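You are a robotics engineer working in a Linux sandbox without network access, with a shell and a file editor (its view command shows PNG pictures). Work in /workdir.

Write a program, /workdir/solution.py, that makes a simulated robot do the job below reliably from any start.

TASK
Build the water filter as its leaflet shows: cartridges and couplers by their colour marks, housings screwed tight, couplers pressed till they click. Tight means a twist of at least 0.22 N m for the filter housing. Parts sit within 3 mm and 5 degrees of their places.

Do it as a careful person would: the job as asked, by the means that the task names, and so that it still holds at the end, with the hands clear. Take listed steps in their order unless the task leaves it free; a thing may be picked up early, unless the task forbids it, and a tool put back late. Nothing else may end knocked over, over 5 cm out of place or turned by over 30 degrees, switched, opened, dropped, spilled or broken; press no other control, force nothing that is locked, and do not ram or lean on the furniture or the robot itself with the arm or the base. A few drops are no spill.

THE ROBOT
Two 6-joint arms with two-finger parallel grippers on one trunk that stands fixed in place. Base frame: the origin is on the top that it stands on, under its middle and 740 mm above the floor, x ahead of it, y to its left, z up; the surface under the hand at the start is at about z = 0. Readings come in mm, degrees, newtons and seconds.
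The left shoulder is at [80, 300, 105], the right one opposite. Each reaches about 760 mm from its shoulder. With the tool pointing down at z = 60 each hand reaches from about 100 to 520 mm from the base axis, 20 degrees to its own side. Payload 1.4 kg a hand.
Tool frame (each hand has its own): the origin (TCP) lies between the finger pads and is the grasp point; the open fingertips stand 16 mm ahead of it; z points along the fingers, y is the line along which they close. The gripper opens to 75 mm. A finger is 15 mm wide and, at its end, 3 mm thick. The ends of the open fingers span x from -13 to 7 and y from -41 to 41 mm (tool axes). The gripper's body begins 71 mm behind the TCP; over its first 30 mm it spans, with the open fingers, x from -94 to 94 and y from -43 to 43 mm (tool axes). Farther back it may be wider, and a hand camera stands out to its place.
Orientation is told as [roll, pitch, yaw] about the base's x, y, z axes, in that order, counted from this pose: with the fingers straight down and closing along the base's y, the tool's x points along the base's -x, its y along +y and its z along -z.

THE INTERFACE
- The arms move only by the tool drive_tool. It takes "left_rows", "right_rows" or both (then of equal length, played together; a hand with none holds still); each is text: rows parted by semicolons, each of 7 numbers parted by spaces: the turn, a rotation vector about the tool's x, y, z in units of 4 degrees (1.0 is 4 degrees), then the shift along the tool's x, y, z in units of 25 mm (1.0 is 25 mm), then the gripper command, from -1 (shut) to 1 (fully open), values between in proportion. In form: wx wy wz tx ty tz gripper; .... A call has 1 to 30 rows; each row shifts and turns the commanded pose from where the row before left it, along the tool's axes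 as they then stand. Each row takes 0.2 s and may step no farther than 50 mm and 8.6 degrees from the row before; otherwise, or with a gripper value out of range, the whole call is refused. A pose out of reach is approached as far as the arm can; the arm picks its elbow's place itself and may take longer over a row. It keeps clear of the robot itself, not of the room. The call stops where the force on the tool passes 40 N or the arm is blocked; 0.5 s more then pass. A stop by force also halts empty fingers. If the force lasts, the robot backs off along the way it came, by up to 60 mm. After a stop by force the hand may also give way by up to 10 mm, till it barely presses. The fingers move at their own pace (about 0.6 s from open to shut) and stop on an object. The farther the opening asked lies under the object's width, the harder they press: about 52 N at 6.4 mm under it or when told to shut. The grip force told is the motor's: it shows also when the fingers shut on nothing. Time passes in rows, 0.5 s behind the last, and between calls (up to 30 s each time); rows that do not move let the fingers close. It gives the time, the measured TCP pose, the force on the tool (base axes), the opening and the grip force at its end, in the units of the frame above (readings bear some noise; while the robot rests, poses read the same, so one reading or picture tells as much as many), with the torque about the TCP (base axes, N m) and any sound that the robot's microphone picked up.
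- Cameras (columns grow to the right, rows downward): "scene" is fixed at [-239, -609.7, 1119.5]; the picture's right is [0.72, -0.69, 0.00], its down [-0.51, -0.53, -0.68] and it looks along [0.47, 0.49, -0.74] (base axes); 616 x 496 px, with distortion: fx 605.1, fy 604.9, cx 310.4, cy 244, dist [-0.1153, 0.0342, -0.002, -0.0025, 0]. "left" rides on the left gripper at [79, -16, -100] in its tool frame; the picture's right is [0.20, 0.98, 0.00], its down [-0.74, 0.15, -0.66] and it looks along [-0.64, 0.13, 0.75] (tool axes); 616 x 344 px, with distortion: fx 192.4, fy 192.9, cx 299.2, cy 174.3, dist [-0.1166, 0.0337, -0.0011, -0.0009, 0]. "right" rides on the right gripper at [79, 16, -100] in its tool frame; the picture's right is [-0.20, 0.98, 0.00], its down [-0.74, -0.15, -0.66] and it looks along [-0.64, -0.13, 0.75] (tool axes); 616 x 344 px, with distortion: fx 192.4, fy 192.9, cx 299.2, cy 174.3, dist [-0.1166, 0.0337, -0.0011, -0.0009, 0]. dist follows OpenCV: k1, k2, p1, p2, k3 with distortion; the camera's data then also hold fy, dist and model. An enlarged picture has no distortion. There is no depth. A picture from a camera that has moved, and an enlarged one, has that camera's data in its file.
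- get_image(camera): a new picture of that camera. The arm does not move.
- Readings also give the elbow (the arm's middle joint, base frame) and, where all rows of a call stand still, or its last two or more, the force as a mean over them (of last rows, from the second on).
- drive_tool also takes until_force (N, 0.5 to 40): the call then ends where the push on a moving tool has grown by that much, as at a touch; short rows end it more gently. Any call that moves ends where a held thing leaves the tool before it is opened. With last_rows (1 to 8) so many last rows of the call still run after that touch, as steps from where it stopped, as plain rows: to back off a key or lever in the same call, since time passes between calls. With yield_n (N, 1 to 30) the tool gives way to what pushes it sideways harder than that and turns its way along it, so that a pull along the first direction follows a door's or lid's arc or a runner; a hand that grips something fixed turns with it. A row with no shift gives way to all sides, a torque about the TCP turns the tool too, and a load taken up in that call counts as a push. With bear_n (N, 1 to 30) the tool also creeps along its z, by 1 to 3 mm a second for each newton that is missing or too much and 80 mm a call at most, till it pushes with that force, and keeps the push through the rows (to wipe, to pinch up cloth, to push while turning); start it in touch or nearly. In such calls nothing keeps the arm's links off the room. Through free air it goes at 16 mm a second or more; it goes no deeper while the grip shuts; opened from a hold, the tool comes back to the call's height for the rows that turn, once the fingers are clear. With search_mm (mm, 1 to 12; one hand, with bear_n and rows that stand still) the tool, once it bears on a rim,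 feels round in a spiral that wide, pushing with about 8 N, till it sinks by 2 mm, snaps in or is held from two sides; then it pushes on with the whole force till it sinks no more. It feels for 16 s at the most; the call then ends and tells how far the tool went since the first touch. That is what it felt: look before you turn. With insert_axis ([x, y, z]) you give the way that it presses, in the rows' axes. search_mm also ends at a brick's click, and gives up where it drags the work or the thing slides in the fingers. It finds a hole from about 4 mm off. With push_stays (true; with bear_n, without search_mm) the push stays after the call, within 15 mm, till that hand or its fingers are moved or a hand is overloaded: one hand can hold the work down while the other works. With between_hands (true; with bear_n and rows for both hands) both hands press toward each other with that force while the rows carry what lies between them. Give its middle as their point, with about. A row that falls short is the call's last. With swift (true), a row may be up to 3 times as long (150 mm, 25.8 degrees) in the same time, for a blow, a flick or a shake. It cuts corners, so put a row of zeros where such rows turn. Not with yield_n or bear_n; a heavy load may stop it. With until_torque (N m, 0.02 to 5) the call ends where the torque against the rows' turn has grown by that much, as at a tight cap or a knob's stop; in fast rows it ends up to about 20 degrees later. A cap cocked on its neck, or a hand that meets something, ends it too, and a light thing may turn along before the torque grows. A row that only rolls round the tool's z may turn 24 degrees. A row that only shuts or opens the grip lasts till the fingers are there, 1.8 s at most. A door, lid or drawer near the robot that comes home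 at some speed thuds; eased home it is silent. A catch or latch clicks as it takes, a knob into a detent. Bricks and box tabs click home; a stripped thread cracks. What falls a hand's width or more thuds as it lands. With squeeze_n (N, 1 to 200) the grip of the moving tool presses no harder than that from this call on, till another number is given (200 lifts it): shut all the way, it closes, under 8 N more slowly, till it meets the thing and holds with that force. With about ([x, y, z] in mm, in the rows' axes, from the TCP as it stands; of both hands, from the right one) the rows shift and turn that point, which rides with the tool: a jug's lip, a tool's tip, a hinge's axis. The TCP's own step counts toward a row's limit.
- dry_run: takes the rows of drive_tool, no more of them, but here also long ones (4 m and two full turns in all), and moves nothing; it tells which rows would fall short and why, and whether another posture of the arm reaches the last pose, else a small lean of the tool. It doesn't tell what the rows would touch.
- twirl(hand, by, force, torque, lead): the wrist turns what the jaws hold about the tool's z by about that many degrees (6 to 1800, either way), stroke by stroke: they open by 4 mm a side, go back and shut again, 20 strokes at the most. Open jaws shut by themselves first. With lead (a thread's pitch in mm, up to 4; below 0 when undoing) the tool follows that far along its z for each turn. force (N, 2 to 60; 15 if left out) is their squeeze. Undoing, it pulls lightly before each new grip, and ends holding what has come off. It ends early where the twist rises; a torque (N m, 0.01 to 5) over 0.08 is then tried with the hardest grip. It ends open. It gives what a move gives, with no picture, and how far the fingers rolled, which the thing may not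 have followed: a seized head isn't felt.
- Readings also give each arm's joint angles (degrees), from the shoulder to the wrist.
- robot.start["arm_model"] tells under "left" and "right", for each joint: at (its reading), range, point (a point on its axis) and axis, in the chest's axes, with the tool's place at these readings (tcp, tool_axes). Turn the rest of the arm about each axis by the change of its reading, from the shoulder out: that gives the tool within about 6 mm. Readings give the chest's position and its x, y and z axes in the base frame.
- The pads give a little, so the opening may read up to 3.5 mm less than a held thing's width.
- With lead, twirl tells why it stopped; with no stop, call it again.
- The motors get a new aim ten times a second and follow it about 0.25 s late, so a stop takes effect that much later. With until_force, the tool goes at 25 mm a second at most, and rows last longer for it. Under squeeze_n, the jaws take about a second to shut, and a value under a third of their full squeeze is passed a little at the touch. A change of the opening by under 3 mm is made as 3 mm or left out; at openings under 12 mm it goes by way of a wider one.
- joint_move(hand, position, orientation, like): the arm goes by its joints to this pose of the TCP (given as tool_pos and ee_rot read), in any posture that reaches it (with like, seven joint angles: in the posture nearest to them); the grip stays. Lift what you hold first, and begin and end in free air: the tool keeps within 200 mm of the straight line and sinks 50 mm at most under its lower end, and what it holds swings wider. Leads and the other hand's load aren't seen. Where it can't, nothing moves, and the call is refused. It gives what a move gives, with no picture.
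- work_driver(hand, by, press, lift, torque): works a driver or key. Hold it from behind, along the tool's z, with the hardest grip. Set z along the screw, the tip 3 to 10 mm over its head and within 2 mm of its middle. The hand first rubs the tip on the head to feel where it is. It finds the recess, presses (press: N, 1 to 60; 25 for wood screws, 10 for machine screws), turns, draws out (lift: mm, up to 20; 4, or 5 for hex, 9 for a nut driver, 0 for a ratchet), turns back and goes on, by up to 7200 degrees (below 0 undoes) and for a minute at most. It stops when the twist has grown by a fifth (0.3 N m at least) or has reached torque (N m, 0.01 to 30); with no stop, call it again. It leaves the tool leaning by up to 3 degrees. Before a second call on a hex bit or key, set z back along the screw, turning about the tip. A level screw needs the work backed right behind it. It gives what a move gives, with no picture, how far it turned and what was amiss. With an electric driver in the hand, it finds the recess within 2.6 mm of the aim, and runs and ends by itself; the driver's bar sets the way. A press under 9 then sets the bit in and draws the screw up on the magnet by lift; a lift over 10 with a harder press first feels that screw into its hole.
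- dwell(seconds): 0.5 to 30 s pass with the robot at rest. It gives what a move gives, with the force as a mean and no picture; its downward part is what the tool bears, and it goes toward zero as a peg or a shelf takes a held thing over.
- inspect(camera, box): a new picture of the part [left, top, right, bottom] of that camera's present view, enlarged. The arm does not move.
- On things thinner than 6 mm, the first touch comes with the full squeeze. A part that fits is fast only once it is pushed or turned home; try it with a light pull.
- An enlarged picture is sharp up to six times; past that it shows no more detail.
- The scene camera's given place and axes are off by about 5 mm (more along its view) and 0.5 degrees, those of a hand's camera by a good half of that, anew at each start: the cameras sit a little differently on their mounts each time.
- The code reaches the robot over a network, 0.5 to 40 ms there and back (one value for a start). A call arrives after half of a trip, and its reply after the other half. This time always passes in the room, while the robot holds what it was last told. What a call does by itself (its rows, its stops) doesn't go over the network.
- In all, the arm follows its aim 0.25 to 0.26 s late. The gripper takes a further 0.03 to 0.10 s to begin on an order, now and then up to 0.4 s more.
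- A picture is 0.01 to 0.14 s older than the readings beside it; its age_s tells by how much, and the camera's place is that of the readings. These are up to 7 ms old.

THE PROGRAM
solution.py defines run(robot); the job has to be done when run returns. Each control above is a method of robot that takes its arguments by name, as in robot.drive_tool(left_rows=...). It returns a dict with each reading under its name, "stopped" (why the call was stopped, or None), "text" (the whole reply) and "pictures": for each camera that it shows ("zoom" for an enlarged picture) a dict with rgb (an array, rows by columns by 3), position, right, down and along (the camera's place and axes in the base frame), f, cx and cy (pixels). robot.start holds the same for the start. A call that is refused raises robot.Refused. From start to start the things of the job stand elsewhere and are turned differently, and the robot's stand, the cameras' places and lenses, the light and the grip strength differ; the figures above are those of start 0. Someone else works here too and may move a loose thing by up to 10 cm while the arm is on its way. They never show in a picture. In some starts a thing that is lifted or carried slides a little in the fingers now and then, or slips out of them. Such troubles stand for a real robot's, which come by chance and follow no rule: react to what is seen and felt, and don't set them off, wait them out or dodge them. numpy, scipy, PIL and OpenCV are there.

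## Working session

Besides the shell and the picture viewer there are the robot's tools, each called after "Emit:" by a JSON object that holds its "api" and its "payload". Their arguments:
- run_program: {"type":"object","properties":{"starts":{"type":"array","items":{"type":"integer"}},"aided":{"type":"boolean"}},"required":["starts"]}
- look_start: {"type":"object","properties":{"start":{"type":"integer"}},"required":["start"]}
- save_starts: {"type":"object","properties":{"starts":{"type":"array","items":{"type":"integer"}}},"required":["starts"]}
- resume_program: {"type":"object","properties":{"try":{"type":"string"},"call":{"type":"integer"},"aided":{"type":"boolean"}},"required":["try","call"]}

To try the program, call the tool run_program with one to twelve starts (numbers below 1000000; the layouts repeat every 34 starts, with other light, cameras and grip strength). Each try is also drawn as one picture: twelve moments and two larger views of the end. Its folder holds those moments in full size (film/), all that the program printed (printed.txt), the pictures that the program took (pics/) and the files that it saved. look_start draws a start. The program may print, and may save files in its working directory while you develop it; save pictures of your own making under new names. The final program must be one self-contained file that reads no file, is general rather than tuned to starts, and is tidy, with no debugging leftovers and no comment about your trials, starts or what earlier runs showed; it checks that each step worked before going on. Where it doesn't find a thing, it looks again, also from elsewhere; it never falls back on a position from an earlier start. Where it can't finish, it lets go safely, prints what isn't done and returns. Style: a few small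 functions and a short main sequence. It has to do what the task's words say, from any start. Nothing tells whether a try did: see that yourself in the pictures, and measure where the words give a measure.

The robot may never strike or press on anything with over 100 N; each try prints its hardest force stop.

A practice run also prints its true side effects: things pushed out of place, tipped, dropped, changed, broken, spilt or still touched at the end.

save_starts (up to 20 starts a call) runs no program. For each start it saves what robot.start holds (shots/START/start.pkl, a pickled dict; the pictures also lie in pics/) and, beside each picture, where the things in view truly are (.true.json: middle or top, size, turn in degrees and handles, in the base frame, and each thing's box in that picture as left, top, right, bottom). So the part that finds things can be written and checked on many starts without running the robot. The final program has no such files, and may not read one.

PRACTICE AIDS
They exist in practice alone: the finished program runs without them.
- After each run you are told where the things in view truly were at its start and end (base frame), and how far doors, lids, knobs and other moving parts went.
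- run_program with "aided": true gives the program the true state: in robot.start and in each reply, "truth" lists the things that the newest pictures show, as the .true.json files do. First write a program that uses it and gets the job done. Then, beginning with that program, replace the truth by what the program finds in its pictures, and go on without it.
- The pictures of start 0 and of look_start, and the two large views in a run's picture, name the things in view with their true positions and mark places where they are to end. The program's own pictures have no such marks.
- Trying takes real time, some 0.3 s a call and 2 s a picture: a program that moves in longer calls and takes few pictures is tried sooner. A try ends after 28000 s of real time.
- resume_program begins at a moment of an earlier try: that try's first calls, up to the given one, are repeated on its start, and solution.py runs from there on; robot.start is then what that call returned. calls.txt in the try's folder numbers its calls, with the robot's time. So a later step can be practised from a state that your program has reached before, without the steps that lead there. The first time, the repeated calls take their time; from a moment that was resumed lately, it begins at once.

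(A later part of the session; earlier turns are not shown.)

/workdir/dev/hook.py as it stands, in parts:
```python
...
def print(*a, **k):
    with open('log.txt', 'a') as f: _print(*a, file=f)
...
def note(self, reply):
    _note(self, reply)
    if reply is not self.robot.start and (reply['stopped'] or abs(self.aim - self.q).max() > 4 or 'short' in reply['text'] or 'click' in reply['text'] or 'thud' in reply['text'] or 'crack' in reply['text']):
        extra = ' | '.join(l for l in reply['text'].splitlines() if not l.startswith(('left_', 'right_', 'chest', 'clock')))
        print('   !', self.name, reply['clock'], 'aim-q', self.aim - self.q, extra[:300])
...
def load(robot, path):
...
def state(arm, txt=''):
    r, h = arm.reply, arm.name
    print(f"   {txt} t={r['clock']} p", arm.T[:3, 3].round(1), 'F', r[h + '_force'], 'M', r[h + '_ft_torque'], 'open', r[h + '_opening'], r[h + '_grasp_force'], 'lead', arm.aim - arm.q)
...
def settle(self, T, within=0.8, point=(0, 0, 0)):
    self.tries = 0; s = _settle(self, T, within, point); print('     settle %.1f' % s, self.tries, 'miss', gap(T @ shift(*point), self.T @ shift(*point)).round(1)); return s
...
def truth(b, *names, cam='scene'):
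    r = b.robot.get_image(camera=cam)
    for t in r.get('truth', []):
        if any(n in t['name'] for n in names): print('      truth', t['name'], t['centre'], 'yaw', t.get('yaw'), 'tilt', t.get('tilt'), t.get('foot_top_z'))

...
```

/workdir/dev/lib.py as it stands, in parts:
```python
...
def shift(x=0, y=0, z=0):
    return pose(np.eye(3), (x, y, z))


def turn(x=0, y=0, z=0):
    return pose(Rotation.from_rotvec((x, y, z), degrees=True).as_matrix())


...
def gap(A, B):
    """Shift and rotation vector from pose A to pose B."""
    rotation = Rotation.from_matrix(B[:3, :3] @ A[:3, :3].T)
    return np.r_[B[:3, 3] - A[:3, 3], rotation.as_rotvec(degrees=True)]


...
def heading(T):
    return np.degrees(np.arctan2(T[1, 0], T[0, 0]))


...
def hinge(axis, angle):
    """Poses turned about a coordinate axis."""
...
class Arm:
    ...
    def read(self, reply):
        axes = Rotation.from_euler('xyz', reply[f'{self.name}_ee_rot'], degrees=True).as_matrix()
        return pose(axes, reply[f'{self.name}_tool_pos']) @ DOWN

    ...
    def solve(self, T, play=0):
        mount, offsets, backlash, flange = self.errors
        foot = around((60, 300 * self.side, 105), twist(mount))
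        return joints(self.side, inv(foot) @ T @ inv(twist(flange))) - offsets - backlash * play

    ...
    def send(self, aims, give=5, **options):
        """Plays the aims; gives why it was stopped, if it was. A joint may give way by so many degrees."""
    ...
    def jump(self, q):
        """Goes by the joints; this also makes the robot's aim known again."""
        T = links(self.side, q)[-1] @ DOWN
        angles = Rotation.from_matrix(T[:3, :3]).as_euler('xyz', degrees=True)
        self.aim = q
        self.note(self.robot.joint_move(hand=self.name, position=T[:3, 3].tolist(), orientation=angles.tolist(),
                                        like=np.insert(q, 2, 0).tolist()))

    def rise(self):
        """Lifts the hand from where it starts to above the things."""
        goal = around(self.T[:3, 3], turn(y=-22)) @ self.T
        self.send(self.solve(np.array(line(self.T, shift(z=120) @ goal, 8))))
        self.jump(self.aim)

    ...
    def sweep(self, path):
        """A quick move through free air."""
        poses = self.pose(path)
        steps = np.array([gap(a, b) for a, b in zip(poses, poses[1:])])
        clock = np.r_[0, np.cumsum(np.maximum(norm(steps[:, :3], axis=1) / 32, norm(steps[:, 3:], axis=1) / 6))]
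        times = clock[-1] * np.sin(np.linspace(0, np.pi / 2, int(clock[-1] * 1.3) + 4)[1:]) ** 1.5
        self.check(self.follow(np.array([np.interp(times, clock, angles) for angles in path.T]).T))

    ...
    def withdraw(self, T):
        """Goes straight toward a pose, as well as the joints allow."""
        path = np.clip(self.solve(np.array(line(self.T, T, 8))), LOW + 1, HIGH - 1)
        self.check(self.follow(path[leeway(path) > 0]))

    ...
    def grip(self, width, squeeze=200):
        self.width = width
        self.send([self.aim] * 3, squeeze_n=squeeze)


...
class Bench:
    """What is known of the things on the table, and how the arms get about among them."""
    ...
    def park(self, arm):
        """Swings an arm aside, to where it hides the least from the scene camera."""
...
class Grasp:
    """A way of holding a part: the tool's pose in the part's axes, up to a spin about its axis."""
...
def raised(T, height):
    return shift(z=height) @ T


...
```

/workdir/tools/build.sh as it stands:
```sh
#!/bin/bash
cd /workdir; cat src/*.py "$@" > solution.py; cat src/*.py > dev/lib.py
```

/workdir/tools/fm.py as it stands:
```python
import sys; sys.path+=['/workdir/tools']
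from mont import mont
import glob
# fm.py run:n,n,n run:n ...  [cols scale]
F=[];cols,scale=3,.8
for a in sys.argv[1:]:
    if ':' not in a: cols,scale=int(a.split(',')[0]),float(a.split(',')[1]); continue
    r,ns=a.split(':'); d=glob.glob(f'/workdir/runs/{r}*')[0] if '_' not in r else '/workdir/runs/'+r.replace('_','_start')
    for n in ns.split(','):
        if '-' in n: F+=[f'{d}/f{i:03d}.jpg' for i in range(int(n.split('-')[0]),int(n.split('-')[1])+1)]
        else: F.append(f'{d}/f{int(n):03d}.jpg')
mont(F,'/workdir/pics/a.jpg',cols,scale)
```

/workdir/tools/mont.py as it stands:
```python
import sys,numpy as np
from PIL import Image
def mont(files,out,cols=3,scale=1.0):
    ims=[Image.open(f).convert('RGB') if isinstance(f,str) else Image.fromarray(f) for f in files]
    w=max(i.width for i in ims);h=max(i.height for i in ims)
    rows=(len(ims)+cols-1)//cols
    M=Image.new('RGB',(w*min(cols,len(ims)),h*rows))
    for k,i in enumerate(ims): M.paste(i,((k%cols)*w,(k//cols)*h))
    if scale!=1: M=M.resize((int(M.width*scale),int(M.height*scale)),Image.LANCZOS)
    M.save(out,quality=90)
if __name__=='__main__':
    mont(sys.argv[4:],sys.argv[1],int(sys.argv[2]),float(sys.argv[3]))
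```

```bash
cd /workdir; grep -v "tilt 90" runs/036_start3/log.txt; n=$(ls runs/036_start3/f*.jpg | wc -l); python tools/fm.py 036_3:1-$n 4,0.65
```

```text
right 170
  f1 white housing n1 s0.56 at [396.7 -73.1 115.4] moved [-1.3  0.2  1. ] lean 1.5
     settle 12.8 1 miss [ 0.1  1.3 -0.2  0.4  0.5 -1.1]
  f2 white housing n1 s0.44 at [395.9 -73.2 114.9] moved [-0.7 -0.1 -0.5] lean 1.6
  f3 white housing n25 s0.07 at [378.6 -78.4  38.7] moved [-17.3  -5.2 -34.3] lean 89.4
     settle 5.6 3 miss [-0.5  0.4 -0.2  1.   0.8  0.9]
saved knob 898.0
   stroke 0 t=900.2 p [396.7 -75.5 177.7] F [3.5, 0.7, 2.7] M [-0.02, 0.1, 0.03] open 37.2 18.9 lead [-0.06 -0.44  0.11  0.11  0.41 -0.01]
  f4 snap grip
     30 None at [ -2.11   2.25 123.14] -29.1 t=905.0 p [397.2 -74.6 178.3] F [9.2, 2.3, 3.0] M [0.06, 0.07, 0.17] open 37.2 19.0 lead [ 0.61 -1.9   1.12 -0.66  1.92  1.63]
     60 None at [ -1.29   4.01 123.97] -59.4 t=907.9 p [397.7 -73.6 179.1] F [-5.4, -6.2, -0.1] M [-0.04, 0.05, 0.15] open 37.2 18.7 lead [ 0.66  0.84 -0.8   2.06  1.4   1.71]
     90 None at [  0.66   3.86 123.44] -89.4 t=910.4 p [397.3 -73.4 178.6] F [-3.3, -8.4, -0.3] M [0.11, 0.12, 0.16] open 37.2 18.7 lead [ 0.73  1.29 -1.43  2.54  0.99  2.05]
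   back t=915.9 p [399.6 -76.2 178.3] F [-8.5, -2.1, -5.4] M [-0.05, -0.13, -0.12] open 56.4 0.1 lead [-0.28  0.77 -0.89  1.93 -1.41 -2.23]
      truth filter base [404.0, 10.0, 38.0] yaw -90.0 tilt 0 [11.0, 65.0]
      truth filter housing [404.0, -75.0, 114.0] yaw 168.0 tilt 0 [49.0, 178.0]
     settle 3.2 2 miss [ 0.9  0.7 -1.8  0.3  0.2  1.4]
   stroke 1 t=921.9 p [396.7 -74.4 177.1] F [-2.4, 0.0, 0.1] M [0.0, -0.16, -0.05] open 37.2 18.5 lead [-0.02 -0.6   0.39  0.14  0.84  0.24]
     30 None at [ -2.52   2.77 122.24] -28.9 t=925.7 p [397.7 -74.2 177.4] F [8.4, 4.1, 4.0] M [0.0, 0.11, 0.15] open 37.2 18.3 lead [ 0.61 -1.93  0.91 -0.34  2.15  1.86]
     60 None at [ -1.65   5.38 121.83] -59.1 t=928.2 p [399.  -73.3 176.9] F [-4.7, -5.6, -1.1] M [0.06, -0.19, 0.18] open 37.2 18.5 lead [ 0.76  0.53 -0.99  2.35  1.71  2.08]
     90 None at [  0.68   4.94 122.45] -89.4 t=930.7 p [398.4 -73.4 177.6] F [-4.5, -8.6, 0.5] M [0.12, 0.12, 0.12] open 37.2 18.3 lead [ 0.91  0.77 -1.02  2.11  1.34  2.09]
   back t=936.2 p [401.9 -76.1 179.4] F [-9.1, -1.4, -5.7] M [-0.05, -0.11, -0.1] open 56.4 0.1 lead [-0.28  0.33 -0.18  1.54 -1.46 -1.83]
      truth filter base [404.0, 10.0, 38.0] yaw -90.0 tilt 0 [11.0, 65.0]
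      truth filter housing [404.0, -75.0, 113.0] yaw 77.0 tilt 0 [48.0, 177.0]
     settle 5.4 1 miss [-0.1  0.7 -2.2  0.2  1.2  0.7]
   stroke 2 t=940.3 p [397.  -74.7 176.2] F [-2.2, 0.3, 0.1] M [0.01, -0.23, 0.01] open 37.4 18.0 lead [-0.03 -0.89  0.52 -0.05  0.7   0.17]
     30 None at [ -2.49   2.7  121.46] -29.1 t=943.8 p [397.7 -74.3 176.6] F [7.8, 4.0, 4.1] M [0.02, 0.1, 0.15] open 37.2 17.3 lead [ 0.75 -2.48  1.59 -1.09  2.42  1.61]
     60 None at [ -1.5    5.07 121.15] -58.9 t=946.4 p [398.7 -73.5 176.3] F [-5.0, -6.6, -0.9] M [0.1, 0.04, 0.18] open 37.2 17.8 lead [ 1.    0.59 -1.5   2.56  2.32  2.13]
     90 None at [  0.94   4.81 121.84] -89.4 t=948.9 p [398.2 -73.7 177. ] F [-4.9, -7.8, 0.2] M [0.22, 0.04, 0.2] open 37.2 17.5 lead [ 1.18  0.74 -1.24  2.12  1.96  2.09]
   back t=954.4 p [404.8 -77.2 179.4] F [-8.7, -1.7, -5.6] M [-0.04, -0.11, -0.15] open 56.4 0.1 lead [-0.03  0.07 -0.11  1.78 -1.44 -1.88]
      truth filter base [404.0, 10.0, 38.0] yaw -90.0 tilt 0 [11.0, 65.0]
      truth filter housing [404.0, -75.0, 112.0] yaw -12.0 tilt 0 [48.0, 177.0]
     settle 8.1 1 miss [0.7 0.7 1.7 0.9 0.6 0.6]
   stroke 3 t=960.5 p [397.9 -76.7 178.9] F [-5.9, 0.5, 0.7] M [0.06, -0.21, -0.04] open 36.9 18.0 lead [ 0.04 -0.63  0.46 -0.3   0.39  0.09]
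     30 None at [ -0.95   1.38 123.78] -28.7 t=964.3 p [396.4 -75.8 179. ] F [6.1, 2.5, 4.4] M [-0.07, 0.01, 0.18] open 36.9 17.7 lead [ 0.85 -1.92  1.39 -1.26  2.53  2.05]
     60 None at [ -0.61   3.56 123.53] -58.5 t=966.8 p [397.3 -74.4 178.7] F [-6.0, -4.9, -0.2] M [0.04, -0.13, 0.16] open 36.9 17.8 lead [ 1.03  0.34 -0.4   1.11  2.52  2.54]
     90 None at [  0.75   3.17 124.42] -88.5 t=969.4 p [396.7 -73.6 179.7] F [-5.3, -6.8, -0.6] M [-0.07, 0.13, 0.13] open 36.9 17.7 lead [ 1.08  1.07 -1.1   1.88  2.24  3.02]
   back t=974.4 p [404.6 -78.6 178.9] F [-8.9, -1.6, -5.0] M [-0.02, -0.06, -0.11] open 55.9 0.0 lead [ 0.12  0.2  -0.37  1.75 -1.27 -1.7 ]
      truth filter base [404.0, 10.0, 38.0] yaw -90.0 tilt 0 [11.0, 65.0]
      truth filter housing [404.0, -75.0, 112.0] yaw -102.0 tilt 0 [47.0, 176.0]
     settle 7.9 1 miss [ 0.9 -0.1  1.8  1.   0.6  0.3]
   stroke 4 t=980.4 p [397.8 -77.7 178.1] F [-2.9, 1.0, -0.4] M [-0.07, -0.15, -0.09] open 37.2 17.6 lead [ 0.05 -0.6   0.28 -0.32  0.23  0.09]
     30 None at [ -0.13   1.05 122.9 ] -28.7 t=983.7 p [396.1 -76.6 178.1] F [7.2, 2.9, 5.3] M [0.02, 0.06, 0.18] open 37.2 18.1 lead [ 0.96 -2.06  1.48 -1.57  2.65  2.13]
     60 None at [ -0.11   2.25 123.99] -58.3 t=986.2 p [396.  -74.9 179.2] F [-6.3, -5.6, 0.0] M [-0.03, -0.18, 0.19] open 37.2 17.3 lead [ 1.05  0.95 -1.5   1.62  2.72  2.69]
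     90 None at [  0.76   2.33 123.5 ] -88.6 t=988.8 p [395.8 -73.6 178.8] F [-6.7, -7.2, 0.7] M [0.13, 0.09, 0.22] open 37.2 16.7 lead [ 1.17  0.93 -0.96  1.48  2.61  2.76]
   back t=993.8 p [406.7 -80.3 178.6] F [-9.4, -2.0, -6.2] M [-0.07, -0.07, -0.13] open 56.2 0.0 lead [ 0.3   0.15 -0.42  1.9  -1.   -1.52]
      truth filter base [404.0, 10.0, 38.0] yaw -90.0 tilt 0 [11.0, 65.0]
      truth filter housing [404.0, -75.0, 111.0] yaw 168.0 tilt 0 [46.0, 175.0]
     settle 10.2 8 miss [ 1.  -1.7 -0.7  1.1  2.   0.7]
   stroke 5 t=1013.6 p [398.6 -79.1 175.8] F [-2.8, 1.2, -0.2] M [-0.05, -0.19, -0.08] open 37.4 18.6 lead [ 0.47 -0.74  0.05  0.12  0.36  0.58]
     30 None at [  0.34   0.33 120.18] -29.4 t=1017.3 p [395.2 -77.1 175.4] F [7.7, 3.8, 4.6] M [-0.08, 0.02, 0.19] open 37.2 16.6 lead [ 1.24 -2.33  1.13 -0.86  2.34  2.25]
     60 None at [  0.04   1.92 121.55] -59.1 t=1019.9 p [395.6 -75.  176.8] F [-5.9, -6.3, -0.3] M [0.06, -0.08, 0.2] open 37.2 17.1 lead [ 1.34  0.37 -0.68  0.84  2.45  2.66]
     90 None at [  0.61   1.87 120.8 ] -88.7 t=1022.4 p [395.3 -73.4 176.1] F [-5.6, -7.0, -0.1] M [-0.02, 0.15, 0.22] open 37.2 16.8 lead [ 1.49  0.94 -1.58  1.82  2.67  3.32]
   back t=1027.3 p [407.2 -79.5 179. ] F [-8.0, -2.4, -4.6] M [-0.03, -0.13, -0.12] open 56.2 0.1 lead [ 0.3   0.12 -0.35  2.04 -0.67 -1.61]
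      truth filter base [404.0, 10.0, 38.0] yaw -90.0 tilt 0 [11.0, 65.0]
      truth filter housing [404.0, -75.0, 110.0] yaw 78.0 tilt 0 [46.0, 175.0]
     settle 10.5 8 miss [ 1.  -1.1  0.2  1.1  1.5  1.1]
   stroke 6 t=1047.0 p [398.9 -79.1 176.8] F [-4.9, 0.6, 0.4] M [-0.07, -0.38, -0.2] open 37.2 17.7 lead [ 0.4  -0.94  0.46 -0.12  0.3   0.91]
     30 None at [ -0.12   0.93 121.49] -29.1 t=1050.7 p [395.9 -76.6 176.7] F [6.8, 2.9, 3.5] M [-0.05, -0.07, 0.18] open 36.9 17.2 lead [ 1.34 -2.22  1.36 -0.66  2.83  2.69]
     60 None at [ -0.12   2.37 122.58] -59.1 t=1053.2 p [396.  -74.8 177.8] F [-5.4, -6.6, -0.9] M [-0.02, -0.01, 0.18] open 36.9 17.0 lead [ 1.37  0.83 -1.23  1.53  2.62  2.87]
     90 None at [  0.65   2.24 121.7 ] -89.4 t=1055.8 p [395.7 -73.4 177. ] F [-6.3, -7.4, 1.0] M [0.22, 0.04, 0.18] open 36.9 17.2 lead [ 1.5   0.74 -1.09  1.33  2.63  2.76]
   back t=1060.6 p [406.4 -80.4 178. ] F [-7.5, -1.2, -5.2] M [-0.03, -0.09, -0.12] open 55.9 0.1 lead [ 0.32  0.19 -0.62  1.97 -0.79 -1.33]
      truth filter base [404.0, 10.0, 38.0] yaw -90.0 tilt 0 [11.0, 65.0]
      truth filter housing [404.0, -75.0, 109.0] yaw -14.0 tilt 0 [45.0, 174.0]
     settle 9.9 8 miss [ 4.4 -4.4 -2.  -0.6  0.3 -1.4]
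   stroke 7 t=1080.5 p [395.9 -82.1 173.8] F [-2.3, 0.3, -0.5] M [0.11, -0.09, 0.09] open 37.4 18.5 lead [ 0.96 -1.27  0.35 -0.94  1.12  1.33]
     30 None at [  3.08  -1.82 118.72] -29.7 t=1083.8 p [393.1 -79.8 174.1] F [6.3, 1.7, 4.1] M [-0.01, 0.03, 0.2] open 37.4 17.5 lead [ 1.46 -2.17  1.06 -1.39  2.71  2.31]
     60 None at [  1.27  -1.53 119.93] -59.5 t=1086.4 p [392.2 -76.2 175.4] F [-7.1, -6.9, 0.7] M [0.2, -0.06, 0.18] open 37.4 17.9 lead [ 1.34  0.71 -1.2   0.61  2.95  2.25]
     90 None at [  0.13  -1.62 119.35] -88.9 t=1088.9 p [391.8 -72.9 174.8] F [-5.9, -7.5, -0.2] M [0.28, 0.09, 0.25] open 37.4 18.1 lead [ 1.43  0.97 -1.64  1.31  3.59  2.87]
   back t=1093.8 p [406.8 -80.4 178.7] F [-8.4, -1.1, -5.0] M [-0.03, -0.1, -0.12] open 56.4 0.0 lead [ 0.26  0.01 -0.15  1.81 -1.07 -1.37]
      truth filter base [404.0, 10.0, 38.0] yaw -90.0 tilt 0 [11.0, 65.0]
      truth filter housing [404.0, -75.0, 109.0] yaw -102.0 tilt 0 [44.0, 173.0]
     settle 10.3 8 miss [ 3.2 -4.5 -0.5  0.7  0.1 -0.2]
   stroke 8 t=1113.5 p [396.8 -82.2 175.6] F [-0.5, 0.3, 0.4] M [-0.03, 0.16, 0.03] open 37.2 18.4 lead [ 0.97 -0.99  0.5  -1.06  1.16  0.97]
   ! right 1116.6 aim-q [ 2.78 -3.28  2.39 -2.27  8.53 11.91] right joints allow a turn about the tool's z of: [150.0, -90.0] | stopped in row 9 (right hand): the torque grew by the amount asked; the commanded pose is now the measured one
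     30 stopped in row 9 (right hand): the torque grew by the amount asked; the commanded pose is now the measured one at [ -0.45   1.92 120.35] -20.0 t=1116.6 p [397.3 -76.7 175.5] F [-3.1, -1.2, -0.3] M [0.24, 0.23, -0.09] open 36.9 15.8 lead [0. 0. 0. 0. 0. 0.]
   back t=1121.6 p [394.8 -78.5 181. ] F [-10.6, -1.9, -5.8] M [-0.07, -0.08, -0.14] open 55.9 0.1 lead [-0.58  0.4   0.3  -0.77 -0.69  0.71]
      truth filter base [404.0, 10.0, 38.0] yaw -90.0 tilt 0 [11.0, 65.0]
      truth filter housing [404.0, -75.0, 108.0] yaw -105.0 tilt 0 [44.0, 173.0]
     settle 2.9 5 miss [ 0.3 -0.2 -1.1 -1.4 -0.1  2.8]
```

View /workdir/pics/a.jpg

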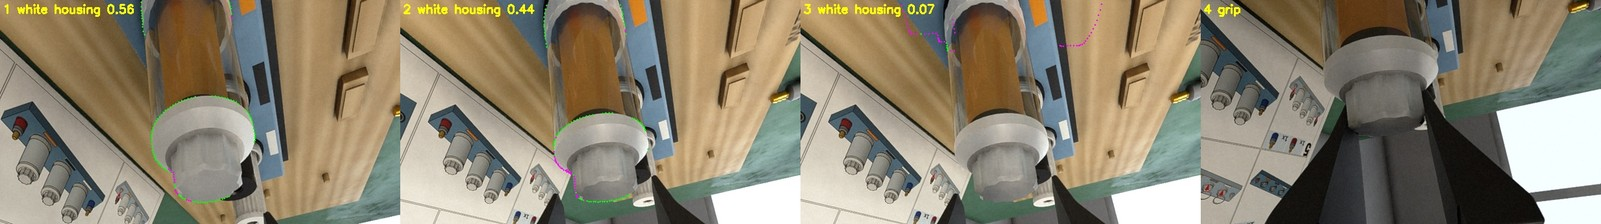

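```bash
cd /workdir
grep -n "1093.8\|1094\.\|898.0" runs/036_start3/calls.txt
cat > dev/t7.py <<'E'
def run(robot):
    b = load(robot, '/workdir/runs/036_start3/knob.pkl')
    try:
        p = [p for p in b.parts[6:9] if p.seat is not None][0]; p.T = raised(p.T, -6)
        arm, g, a0 = b.arms[1], Grasp(121, 0, 37, 6, 0, 35), 170
        arm.jump(arm.q); state(arm, 'resync')
        arm.withdraw(raised(arm.T, 45))
        up = raised(p.T, 50)
        F = arm.solve(up @ hinge(2, a0 - np.arange(3, 91, 3)) @ g.T); R = arm.solve(up @ hinge(2, a0 - 90 + np.arange(6, 91, 6)) @ g.T)
        arm.send([R[-1]])
        for mode in ('plain', 'torque', 'grip'):
            for k in range(3):
                if mode == 'grip': arm.grip(20, 20)
                for i in (0, 10, 20): arm.send(F[i:i + 10], **(dict(until_torque=0.4) if mode == 'torque' else {}))
                if mode == 'grip': arm.grip(56)
                arm.send(R); state(arm, mode)
        arm.jump(arm.q)
        arm.settle(p.T @ turn(z=a0) @ g.T, 1.5)
        arm.grip(0, 45); state(arm, 'grip')
        for a in range(3, 60, 3):
            s = arm.send([arm.solve(p.T @ turn(z=a0 - a) @ g.T)] * 4, give=50); state(arm, f'  {a} {s} {heading(inv(p.T) @ arm.T @ inv(g.T)) - a0:.1f}')
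            truth(b, 'housing', 'base', cam=arm.name)
            if s: break
    except Exception: print(traceback.format_exc())
E
tools/build.sh dev/hook.py dev/t7.py
```

```text
507:507 898.0 s dwell
603:603 1093.8 s drive_tool
604:604 1093.8 s get_image
```

Emit:
{"api": "resume_program", "payload": {"try": "036_start3", "call": 604, "aided": true}}

```text
start 3: the program ran to its end; ended at 1249 s after 90 calls; force stops 0; side effects: filter housing2 is still touched; picture: runs/037_start3/film.png
truly, at the start (base frame, mm): filter base middle [404.0, 10.0, 38.0], turned -90.0 degrees; seal ring middle [274.0, 95.0, 23.0], turned -90.0 degrees; sediment cartridge middle [359.0, 323.0, 57.0], turned -74.0 degrees; seal ring middle [274.0, 10.0, 23.0], turned -90.0 degrees; carbon cartridge middle [469.0, 375.0, 57.0], turned 55.0 degrees; seal ring middle [274.0, -75.0, 23.0], turned -90.0 degrees; resin cartridge middle [177.0, 208.0, 48.0], turned -174.0 degrees; filter housing middle [462.0, -257.0, 38.0], turned 85.0 degrees; filter housing middle [372.0, -357.0, 38.0], turned 68.0 degrees; filter housing middle [292.0, -197.0, 38.0], turned -14.0 degrees; inlet coupler middle [194.0, -185.0, 14.0], turned -113.0 degrees; outlet coupler middle [192.0, 143.0, 14.0], turned 170.0 degrees; water filter board middle [379.0, 10.0, 12.0], turned -90.0 degrees; water filter leaflet middle [651.0, -26.0, 133.0], turned -90.0 degrees
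truly, at the end (base frame, mm): filter base middle [404.0, 10.0, 38.0], turned -90.0 degrees; seal ring middle [404.0, 95.0, 43.0], turned 74.0 degrees; sediment cartridge middle [404.0, 95.0, 89.0], turned -103.0 degrees; seal ring middle [404.0, 10.0, 43.0], turned 108.0 degrees; carbon cartridge middle [403.0, 10.0, 89.0], turned 9.0 degrees; seal ring middle [404.0, -75.0, 43.0], turned 100.0 degrees; resin cartridge middle [404.0, -75.0, 89.0], turned 126.0 degrees; filter housing middle [450.0, -207.0, 38.0], turned 104.0 degrees; filter housing middle [398.0, -313.0, 38.0], turned 59.0 degrees; filter housing middle [403.0, -75.0, 109.0], turned -114.0 degrees; inlet coupler middle [193.0, -185.0, 14.0], turned -113.0 degrees; outlet coupler middle [191.0, 147.0, 14.0], turned 99.0 degrees; water filter board middle [379.0, 10.0, 12.0], turned -90.0 degrees; water filter leaflet middle [651.0, -26.0, 133.0], turned -90.0 degrees
```

```bash
cd /workdir; grep -v "tilt 90" runs/037_start3/log.txt | cut -c1-230
```

```text
   resync t=1094.6 p [404.  -81.8 177.4] F [2.8, 0.8, 2.9] M [-0.03, 0.03, 0.08] open 56.4 0.1 lead [ 0.04 -0.01  0.27 -0.97  0.35  1.17]
   plain t=1108.6 p [397.5 -77.4 223.6] F [-8.9, -1.6, -7.2] M [-0.04, -0.1, -0.14] open 56.4 0.0 lead [-0.38  1.41 -1.58  2.04 -1.59 -2.4 ]
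   plain t=1119.7 p [399.8 -77.7 223.8] F [-8.9, -1.4, -5.7] M [-0.05, -0.09, -0.1] open 56.4 0.1 lead [-0.3   1.06 -1.03  1.95 -1.82 -2.22]
   plain t=1131.0 p [398.2 -80.  222.2] F [-9.5, -1.3, -7.8] M [-0.03, -0.1, -0.16] open 56.4 0.1 lead [-0.08  1.6  -2.11  2.21 -1.71 -2.15]
   torque t=1142.1 p [400.5 -80.5 223.2] F [-8.7, -1.1, -7.0] M [-0.01, -0.07, -0.11] open 56.4 0.1 lead [ 0.18  1.12 -1.22  1.8  -1.56 -1.86]
   torque t=1153.5 p [400.5 -81.5 221.5] F [-8.3, -1.5, -7.4] M [-0.03, -0.09, -0.17] open 56.4 0.0 lead [ 0.19  1.06 -1.44  1.77 -1.85 -1.87]
   torque t=1164.8 p [400.7 -84.1 222.5] F [-9.3, -1.3, -7.6] M [-0.04, -0.11, -0.15] open 56.4 0.0 lead [ 0.43  1.3  -1.56  1.63 -1.54 -1.67]
   grip t=1180.6 p [399.9 -84.9 222.5] F [-9.2, -3.2, -7.4] M [-0.05, -0.09, -0.09] open 55.6 0.0 lead [ 0.4   1.26 -1.39  1.14 -1.61 -0.96]
   grip t=1196.2 p [400.  -86.3 221.3] F [-9.4, -1.3, -7.7] M [-0.03, -0.08, -0.15] open 55.6 0.0 lead [ 0.72  1.32 -1.77  1.21 -1.25 -0.84]
   grip t=1211.5 p [403.1 -87.4 220.7] F [-9.3, -0.8, -7.3] M [-0.04, -0.07, -0.11] open 55.6 0.2 lead [ 0.96  1.14 -1.69  1.62 -1.53 -1.1 ]
     settle 20.6 3 miss [-0.2  0.6 -3.2  0.8  0.4  0.9]
   grip t=1222.9 p [397.7 -74.2 172.3] F [0.5, 0.3, 0.8] M [0.08, 0.08, 0.03] open 36.9 40.6 lead [-0.01 -0.55  0.5   0.14  0.61 -0.08]
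     3 None -0.1 t=1224.2 p [397.5 -73.5 171.7] F [6.6, 1.5, 5.8] M [0.04, -0.3, 0.3] open 36.9 40.9 lead [ 0.08 -0.87  1.45 -0.95  1.98  2.49]
      truth filter base [404.0, 10.0, 38.0] yaw -90.0 tilt 0 [11.0, 65.0]
      truth filter housing [404.0, -75.0, 108.0] yaw -104.0 tilt 0 [44.0, 173.0]
     6 None -2.7 t=1225.6 p [397.5 -73.2 171.8] F [7.2, 1.1, 6.2] M [0.01, -0.05, 0.43] open 36.9 40.6 lead [ 0.15 -0.82  1.35 -0.82  2.29  2.86]
      truth filter base [404.0, 10.0, 38.0] yaw -90.0 tilt 0 [11.0, 65.0]
      truth filter housing [404.0, -75.0, 108.0] yaw -106.0 tilt 0 [44.0, 173.0]
     9 None -5.0 t=1226.9 p [397.6 -73.3 171.8] F [7.7, 1.9, 6.5] M [-0.05, 0.05, 0.68] open 36.9 40.7 lead [ 0.33 -0.85  1.34 -0.84  2.79  3.62]
      truth filter base [404.0, 10.0, 38.0] yaw -90.0 tilt 0 [11.0, 65.0]
      truth filter housing [404.0, -75.0, 108.0] yaw -109.0 tilt 0 [44.0, 173.0]
   ! right 1228.3 aim-q [ 0.49 -0.76  1.14 -0.66  3.37  4.48] right joints allow a turn about the tool's z of: [160.0, -80.0]
     12 None -7.1 t=1228.3 p [397.6 -73.2 171.9] F [9.8, -0.3, 5.9] M [0.0, 0.23, 0.97] open 36.9 41.3 lead [ 0.49 -0.76  1.14 -0.66  3.37  4.48]
      truth filter base [404.0, 10.0, 38.0] yaw -90.0 tilt 0 [11.0, 65.0]
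      truth filter housing [404.0, -75.0, 108.0] yaw -111.0 tilt 0 [44.0, 173.0]
   ! right 1229.6 aim-q [ 0.34 -0.87  1.29 -0.8   3.23  5.32] right joints allow a turn about the tool's z of: [150.0, -90.0]
     15 None -9.3 t=1229.6 p [397.6 -72.9 171.5] F [8.5, 0.0, 5.7] M [0.03, 0.17, 1.08] open 36.9 41.5 lead [ 0.34 -0.87  1.29 -0.8   3.23  5.32]
      truth filter base [404.0, 10.0, 38.0] yaw -90.0 tilt 0 [11.0, 65.0]
      truth filter housing [404.0, -75.0, 108.0] yaw -111.0 tilt 0 [44.0, 173.0]
   ! right 1231.0 aim-q [ 0.28 -0.82  1.24 -0.62  3.04  5.41] right joints allow a turn about the tool's z of: [150.0, -90.0]
     18 None -12.2 t=1231.0 p [397.8 -72.9 171.5] F [8.9, 2.1, 5.6] M [-0.03, 0.01, 0.98] open 36.9 41.4 lead [ 0.28 -0.82  1.24 -0.62  3.04  5.41]
      truth filter base [404.0, 10.0, 38.0] yaw -90.0 tilt 0 [11.0, 65.0]
      truth filter housing [404.0, -75.0, 108.0] yaw -111.0 tilt 0 [44.0, 173.0]
     21 None -16.5 t=1232.3 p [398.7 -71.9 171.7] F [8.9, 1.5, 5.9] M [-0.03, 0.02, 0.69] open 36.9 40.4 lead [ 0.15 -0.82  1.17 -0.04  2.53  3.97]
      truth filter base [404.0, 10.0, 38.0] yaw -90.0 tilt 0 [11.0, 65.0]
      truth filter housing [404.0, -75.0, 108.0] yaw -111.0 tilt 0 [44.0, 173.0]
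   ! right 1233.7 aim-q [ 0.26 -0.9   1.21  0.1   2.78  4.4 ] right joints allow a turn about the tool's z of: [140.0, -100.0]
     24 None -19.0 t=1233.7 p [399.4 -71.7 171.5] F [6.1, 2.0, 3.6] M [-0.08, 0.01, 0.78] open 36.7 39.1 lead [ 0.26 -0.9   1.21  0.1   2.78  4.4 ]
      truth filter base [404.0, 10.0, 38.0] yaw -90.0 tilt 0 [11.0, 65.0]
      truth filter housing [404.0, -75.0, 108.0] yaw -111.0 tilt 0 [44.0, 173.0]
   ! right 1235.1 aim-q [ 0.28 -1.14  1.51  0.07  3.    4.87] right joints allow a turn about the tool's z of: [140.0, -100.0]
     27 None -21.5 t=1235.1 p [400.1 -70.9 171.6] F [8.9, 2.1, 5.3] M [-0.06, 0.04, 0.87] open 36.4 38.9 lead [ 0.28 -1.14  1.51  0.07  3.    4.87]
      truth filter base [404.0, 10.0, 38.0] yaw -90.0 tilt 0 [11.0, 65.0]
      truth filter housing [404.0, -75.0, 108.0] yaw -112.0 tilt 0 [44.0, 173.0]
   ! right 1236.4 aim-q [ 0.36 -0.77  0.94  0.67  3.17  4.9 ] right joints allow a turn about the tool's z of: [140.0, -100.0]
     30 None -24.5 t=1236.4 p [400.8 -70.4 172.1] F [9.9, 0.8, 6.0] M [0.03, 0.19, 1.0] open 36.4 39.0 lead [ 0.36 -0.77  0.94  0.67  3.17  4.9 ]
      truth filter base [404.0, 10.0, 38.0] yaw -90.0 tilt 0 [11.0, 65.0]
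      truth filter housing [404.0, -75.0, 108.0] yaw -112.0 tilt 0 [44.0, 173.0]
   ! right 1237.8 aim-q [ 0.5  -0.68  0.83  0.7   3.58  5.8 ] right joints allow a turn about the tool's z of: [130.0, -110.0]
     33 None -26.6 t=1237.8 p [400.6 -70.8 172.2] F [10.3, 1.5, 5.5] M [-0.05, 0.3, 1.17] open 36.7 38.7 lead [ 0.5  -0.68  0.83  0.7   3.58  5.8 ]
      truth filter base [404.0, 10.0, 38.0] yaw -90.0 tilt 0 [11.0, 65.0]
      truth filter housing [404.0, -75.0, 108.0] yaw -112.0 tilt 0 [44.0, 173.0]
   ! right 1239.1 aim-q [ 0.65 -0.76  0.93  0.69  4.18  6.95] right joints allow a turn about the tool's z of: [130.0, -110.0]
     36 None -28.5 t=1239.1 p [400.9 -70.6 172.2] F [9.6, 0.4, 4.9] M [-0.02, 0.27, 1.33] open 36.7 39.1 lead [ 0.65 -0.76  0.93  0.69  4.18  6.95]
      truth filter base [404.0, 10.0, 38.0] yaw -90.0 tilt 0 [11.0, 65.0]
      truth filter housing [404.0, -75.0, 108.0] yaw -112.0 tilt 0 [44.0, 173.0]
   ! right 1240.5 aim-q [ 0.6  -0.9   1.16  0.55  3.86  6.84] right joints allow a turn about the tool's z of: [130.0, -110.0]
     39 None -31.6 t=1240.5 p [401.1 -70.7 172.1] F [9.5, 1.4, 5.7] M [0.01, 0.18, 1.3] open 36.9 40.7 lead [ 0.6  -0.9   1.16  0.55  3.86  6.84]
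      truth filter base [404.0, 10.0, 38.0] yaw -90.0 tilt 0 [11.0, 65.0]
      truth filter housing [404.0, -75.0, 108.0] yaw -113.0 tilt 0 [44.0, 173.0]
   ! right 1241.8 aim-q [ 0.39 -0.77  0.86  1.48  2.52  4.03] right joints allow a turn about the tool's z of: [120.0, -120.0]
     42 None -37.5 t=1241.8 p [402.6 -69.7 172.4] F [8.7, 2.4, 5.2] M [-0.03, 0.14, 0.8] open 36.4 39.3 lead [ 0.39 -0.77  0.86  1.48  2.52  4.03]
      truth filter base [404.0, 10.0, 38.0] yaw -90.0 tilt 0 [11.0, 65.0]
      truth filter housing [404.0, -75.0, 108.0] yaw -113.0 tilt 0 [44.0, 173.0]
   ! right 1243.2 aim-q [ 0.52 -0.61  0.52  2.06  2.61  4.36] right joints allow a turn about the tool's z of: [120.0, -120.0]
     45 None -40.3 t=1243.2 p [403.6 -69.8 172.4] F [6.0, 1.3, 1.1] M [0.02, 0.15, 0.79] open 36.1 37.0 lead [ 0.52 -0.61  0.52  2.06  2.61  4.36]
      truth filter base [404.0, 10.0, 38.0] yaw -90.0 tilt 0 [11.0, 65.0]
      truth filter housing [404.0, -75.0, 108.0] yaw -113.0 tilt 0 [44.0, 173.0]
   ! right 1244.5 aim-q [ 0.49 -0.63  0.53  2.21  2.67  5.01] right joints allow a turn about the tool's z of: [120.0, -120.0]
     48 None -42.7 t=1244.5 p [404.  -69.4 172.4] F [5.7, 0.4, 1.3] M [0.04, 0.12, 0.95] open 36.1 37.3 lead [ 0.49 -0.63  0.53  2.21  2.67  5.01]
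      truth filter base [404.0, 10.0, 38.0] yaw -90.0 tilt 0 [11.0, 65.0]
      truth filter housing [404.0, -75.0, 109.0] yaw -113.0 tilt 0 [44.0, 173.0]
   ! right 1245.9 aim-q [ 0.58 -0.5   0.26  2.7   2.89  5.35] right joints allow a turn about the tool's z of: [110.0, -130.0]
     51 None -45.4 t=1245.9 p [404.5 -69.  172.4] F [7.3, 1.3, 1.8] M [0.04, 0.25, 1.03] open 36.4 37.7 lead [ 0.58 -0.5   0.26  2.7   2.89  5.35]
      truth filter base [404.0, 10.0, 38.0] yaw -90.0 tilt 0 [11.0, 65.0]
      truth filter housing [404.0, -75.0, 109.0] yaw -113.0 tilt 0 [44.0, 173.0]
   ! right 1247.3 aim-q [ 0.72 -0.38  0.09  3.04  3.09  5.6 ] right joints allow a turn about the tool's z of: [110.0, -130.0]
     54 None -48.2 t=1247.3 p [405.  -69.  172.5] F [3.5, -1.8, 0.8] M [0.04, 0.06, 1.04] open 35.9 36.2 lead [ 0.72 -0.38  0.09  3.04  3.09  5.6 ]
      truth filter base [404.0, 10.0, 38.0] yaw -90.0 tilt 0 [11.0, 66.0]
      truth filter housing [403.0, -75.0, 109.0] yaw -113.0 tilt 0 [44.0, 173.0]
     57 None -53.6 t=1248.6 p [406.2 -69.  173.2] F [3.1, -2.5, -2.7] M [0.08, 0.03, 0.58] open 34.8 37.1 lead [ 0.66 -0.19 -0.15  3.57  1.97  3.36]
      truth filter base [404.0, 10.0, 38.0] yaw -90.0 tilt 1 [11.0, 66.0]
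      truth filter housing [403.0, -75.0, 109.0] yaw -114.0 tilt 1 [44.0, 174.0]
```

```bash
cd /workdir
cat > dev/t8.py <<'E'
def run(robot):
    b = Bench(robot); arm = b.arms[0]; arm.rise()
    def rowof(S): s = gap(np.eye(4), S); return ' '.join(f'{v:.5f}' for v in (*s[3:] / 4, *s[:3] / 25, 1))
    def go(rows, n=1):
        for _ in range(n): r = robot.drive_tool(left_rows=';'.join(rows))
        return r
    def where():
        S = shift(0, 0, -20) @ turn(3, 3, 3) @ shift(10, 10, 0)
        A = [shift(0, 0, -20), turn(3, 3, 3), shift(10, 10, 0)]
        return arm.read(go([rowof(a) for a in A] + [rowof(np.eye(4))] * 2 + [rowof(inv(a)) for a in A[::-1]]))
    q0 = arm.aim.copy()
    def test(name, rows, n):
        arm.jump(q0); T0 = where(); go(rows, n); print(name, gap(np.eye(4), inv(T0) @ where()))
    test('nothing', [rowof(np.eye(4))], 1)
    test('tiny shift 18mm', ['0 0 0 0.004 0 0 1'] * 30, 6)
    test('tiny turn 2.9deg', ['0 0 0.004 0 0 0 1'] * 30, 6)
    S = shift(20) @ turn(z=6)
    test('compose', [rowof(S), rowof(inv(S))] * 15, 1)
    S = turn(3, 0, 5); test('3 small, 1 back', ([rowof(turn(1, 0, 5 / 3))] * 3 + [rowof(inv(S))]) * 7, 2)
    test('out', [rowof(turn(2, 0, 2))] * 10 + [rowof(turn(-4, 0, -4))] * 5, 6)
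    test('short calls', [rowof(turn(2, 0, 2))] * 3, 3)
E
tools/build.sh dev/hook.py dev/t8.py
```

```text
(no output)
```

Emit:
{"api": "run_program", "payload": {"starts": [3]}}

```text
start 3: the program ran to its end; ended at 159 s after 48 calls; force stops 0; side effects: none; picture: runs/038_start3/film.png
truly, at the start (base frame, mm): filter base middle [404.0, 10.0, 38.0], turned -90.0 degrees; seal ring middle [274.0, 95.0, 23.0], turned -90.0 degrees; sediment cartridge middle [359.0, 323.0, 57.0], turned -74.0 degrees; seal ring middle [274.0, 10.0, 23.0], turned -90.0 degrees; carbon cartridge middle [469.0, 375.0, 57.0], turned 55.0 degrees; seal ring middle [274.0, -75.0, 23.0], turned -90.0 degrees; resin cartridge middle [177.0, 208.0, 48.0], turned -174.0 degrees; filter housing middle [462.0, -257.0, 38.0], turned 85.0 degrees; filter housing middle [372.0, -357.0, 38.0], turned 68.0 degrees; filter housing middle [292.0, -197.0, 38.0], turned -14.0 degrees; inlet coupler middle [194.0, -185.0, 14.0], turned -113.0 degrees; outlet coupler middle [192.0, 143.0, 14.0], turned 170.0 degrees; water filter board middle [379.0, 10.0, 12.0], turned -90.0 degrees; water filter leaflet middle [651.0, -26.0, 133.0], turned -90.0 degrees
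truly, at the end (base frame, mm): filter base middle [404.0, 10.0, 38.0], turned -90.0 degrees; seal ring middle [274.0, 95.0, 23.0], turned -90.0 degrees; sediment cartridge middle [359.0, 323.0, 57.0], turned -74.0 degrees; seal ring middle [274.0, 10.0, 23.0], turned -90.0 degrees; carbon cartridge middle [469.0, 375.0, 57.0], turned 55.0 degrees; seal ring middle [274.0, -75.0, 23.0], turned -90.0 degrees; resin cartridge middle [177.0, 208.0, 48.0], turned -174.0 degrees; filter housing middle [462.0, -257.0, 38.0], turned 85.0 degrees; filter housing middle [372.0, -357.0, 38.0], turned 68.0 degrees; filter housing middle [292.0, -197.0, 38.0], turned -14.0 degrees; inlet coupler middle [194.0, -185.0, 14.0], turned -113.0 degrees; outlet coupler middle [192.0, 143.0, 14.0], turned 170.0 degrees; water filter board middle [379.0, 10.0, 12.0], turned -90.0 degrees; water filter leaflet middle [651.0, -26.0, 133.0], turned -90.0 degrees
```

```bash
cd /workdir; cat runs/038_start3/log.txt
```

```text
nothing [-1.54  0.07 -0.72 -0.03 -0.1   0.19]
tiny shift 18mm [19.59  0.5   0.38  0.17 -0.1  -0.09]
tiny turn 2.9deg [-1.98  2.18  0.47  0.07  0.02  3.76]
compose [ 1.01  0.83  1.32 -0.1   0.4   0.28]
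3 small, 1 back [-1.87  0.42  3.34  0.23 -0.6   0.1 ]
out [ 0.05  0.56 -3.11 -0.03 -0.2  -0.09]
short calls [ -5.93   4.   -19.61  15.94  -2.63  17.43]
```

```bash
cd /workdir; cat > dev/t8.py <<'E'
def run(robot):
    b = Bench(robot); arm = b.arms[1]; arm.rise(); b.arms[0].rise(); b.park(b.arms[0])
    st = pickle.load(open('/workdir/runs/036_start3/knob.pkl', 'rb')); arm.errors = st['arms'][1][0]; arm.note(arm.reply)
    P = [T for T, s in zip(st['T'][4:][6:9], st['seat'][6:9]) if s is not None][0]
    g, a0 = Grasp(121, 0, 37, 6, 0, 35), 170
    up = raised(P, 44)
    F = arm.solve(up @ hinge(2, a0 - np.arange(3, 91, 3)) @ g.T); R = arm.solve(up @ hinge(2, a0 - 90 + np.arange(6, 91, 6)) @ g.T)
    print(F[::5], R[-1])
    arm.sweep(np.linspace(arm.q, R[-1], 20))
    def test(name, calls, n=3):
        arm.jump(R[-1])
        for k in range(n):
            for c in calls: arm.send(c)
            print(name, arm.aim - arm.q, arm.reply['text'][-200:].replace('\n', '|') if k == 0 else '')
    test('as before', [F[:10], F[10:20], F[20:], R])
    test('same steps', [R[::-1], R])
    test('first third', [F[:10], R[10:]], 4)
    test('one call', [np.vstack([F[:10], R[10:]] * 2)], 3)
E
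tools/build.sh dev/hook.py dev/t8.py
```

```text
(no output)
```

Emit:
{"api": "run_program", "payload": {"starts": [3]}}

```text
start 3: the program ran to its end; ended at 115 s after 40 calls; force stops 0; side effects: none; picture: runs/039_start3/film.png
truly, at the start (base frame, mm): filter base middle [404.0, 10.0, 38.0], turned -90.0 degrees; seal ring middle [274.0, 95.0, 23.0], turned -90.0 degrees; sediment cartridge middle [359.0, 323.0, 57.0], turned -74.0 degrees; seal ring middle [274.0, 10.0, 23.0], turned -90.0 degrees; carbon cartridge middle [469.0, 375.0, 57.0], turned 55.0 degrees; seal ring middle [274.0, -75.0, 23.0], turned -90.0 degrees; resin cartridge middle [177.0, 208.0, 48.0], turned -174.0 degrees; filter housing middle [462.0, -257.0, 38.0], turned 85.0 degrees; filter housing middle [372.0, -357.0, 38.0], turned 68.0 degrees; filter housing middle [292.0, -197.0, 38.0], turned -14.0 degrees; inlet coupler middle [194.0, -185.0, 14.0], turned -113.0 degrees; outlet coupler middle [192.0, 143.0, 14.0], turned 170.0 degrees; water filter board middle [379.0, 10.0, 12.0], turned -90.0 degrees; water filter leaflet middle [651.0, -26.0, 133.0], turned -90.0 degrees
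truly, at the end (base frame, mm): filter base middle [404.0, 10.0, 38.0], turned -90.0 degrees; seal ring middle [274.0, 95.0, 23.0], turned -90.0 degrees; sediment cartridge middle [359.0, 323.0, 57.0], turned -74.0 degrees; seal ring middle [274.0, 10.0, 23.0], turned -90.0 degrees; carbon cartridge middle [469.0, 375.0, 57.0], turned 55.0 degrees; seal ring middle [274.0, -75.0, 23.0], turned -90.0 degrees; resin cartridge middle [177.0, 208.0, 48.0], turned -174.0 degrees; filter housing middle [462.0, -257.0, 38.0], turned 85.0 degrees; filter housing middle [372.0, -357.0, 38.0], turned 68.0 degrees; filter housing middle [292.0, -197.0, 38.0], turned -14.0 degrees; inlet coupler middle [194.0, -185.0, 14.0], turned -113.0 degrees; outlet coupler middle [192.0, 143.0, 14.0], turned 170.0 degrees; water filter board middle [379.0, 10.0, 12.0], turned -90.0 degrees; water filter leaflet middle [651.0, -26.0, 133.0], turned -90.0 degrees
```

```bash
cd /workdir; cat runs/039_start3/log.txt
```

```text
[[ 26.97  17.94  64.13  72.78  64.55 -43.53]
 [ 28.89  13.21  71.11  64.55  72.36 -27.27]
 [ 31.28  10.59  74.83  60.03  81.6  -12.08]
 [ 33.9    9.95  75.68  58.99  91.49   2.56]
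 [ 36.48  11.28  73.72  61.34 101.24  17.27]
 [ 38.74  14.61  68.8   67.17 110.05  32.64]] [ 26.65  19.16  62.29  74.9   63.23 -46.94]
as before [-0.47  1.02 -1.05  1.47 -1.6  -1.55] ]|right_elbow: [151.1, -253.8, 356.0]|right joints allow a turn about the tool's z of: [170.0, -70.0]|chest position: [0.0, -0.1, 105.1]|chest axes: [[1.0, 0.0, 0.0], [0.0, 1.0, 0.0], [0.0, 0.0, 1.0]]
as before [-0.26  1.39 -1.77  1.7  -1.35 -1.56] 
as before [ 0.14  1.05 -1.43  1.99 -1.62 -1.94] 
same steps [-0.52  1.44 -1.66  2.33 -1.66 -2.38] ]|right_elbow: [149.2, -254.0, 356.0]|right joints allow a turn about the tool's z of: [170.0, -70.0]|chest position: [0.0, -0.1, 105.1]|chest axes: [[1.0, 0.0, 0.0], [0.0, 1.0, 0.0], [0.0, 0.0, 1.0]]
same steps [-0.6   1.   -0.94  1.96 -1.72 -2.32] 
same steps [-0.65  1.23 -1.52  2.38 -1.8  -2.63] 
first third [-0.58  1.13 -1.26  2.04 -1.77 -2.5 ] ]|right_elbow: [150.9, -253.0, 356.2]|right joints allow a turn about the tool's z of: [170.0, -70.0]|chest position: [0.0, -0.1, 105.1]|chest axes: [[1.0, 0.0, 0.0], [0.0, 1.0, 0.0], [0.0, 0.0, 1.0]]
first third [-0.22  1.52 -1.77  2.16 -1.48 -2.21] 
first third [-0.11  0.98 -1.11  1.91 -1.48 -1.89] 
first third [ 0.05  1.13 -1.19  1.94 -1.45 -2.14] 
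one call [-0.44  1.4  -1.67  2.27 -1.71 -2.42] ]|right_elbow: [149.8, -253.8, 356.0]|right joints allow a turn about the tool's z of: [170.0, -70.0]|chest position: [0.0, -0.1, 105.1]|chest axes: [[1.0, 0.0, 0.0], [0.0, 1.0, 0.0], [0.0, 0.0, 1.0]]
one call [ 0.04  1.32 -1.6   1.59 -1.18 -1.24] 
one call [ 0.26  1.15 -1.35  1.87 -1.38 -1.79] 
```

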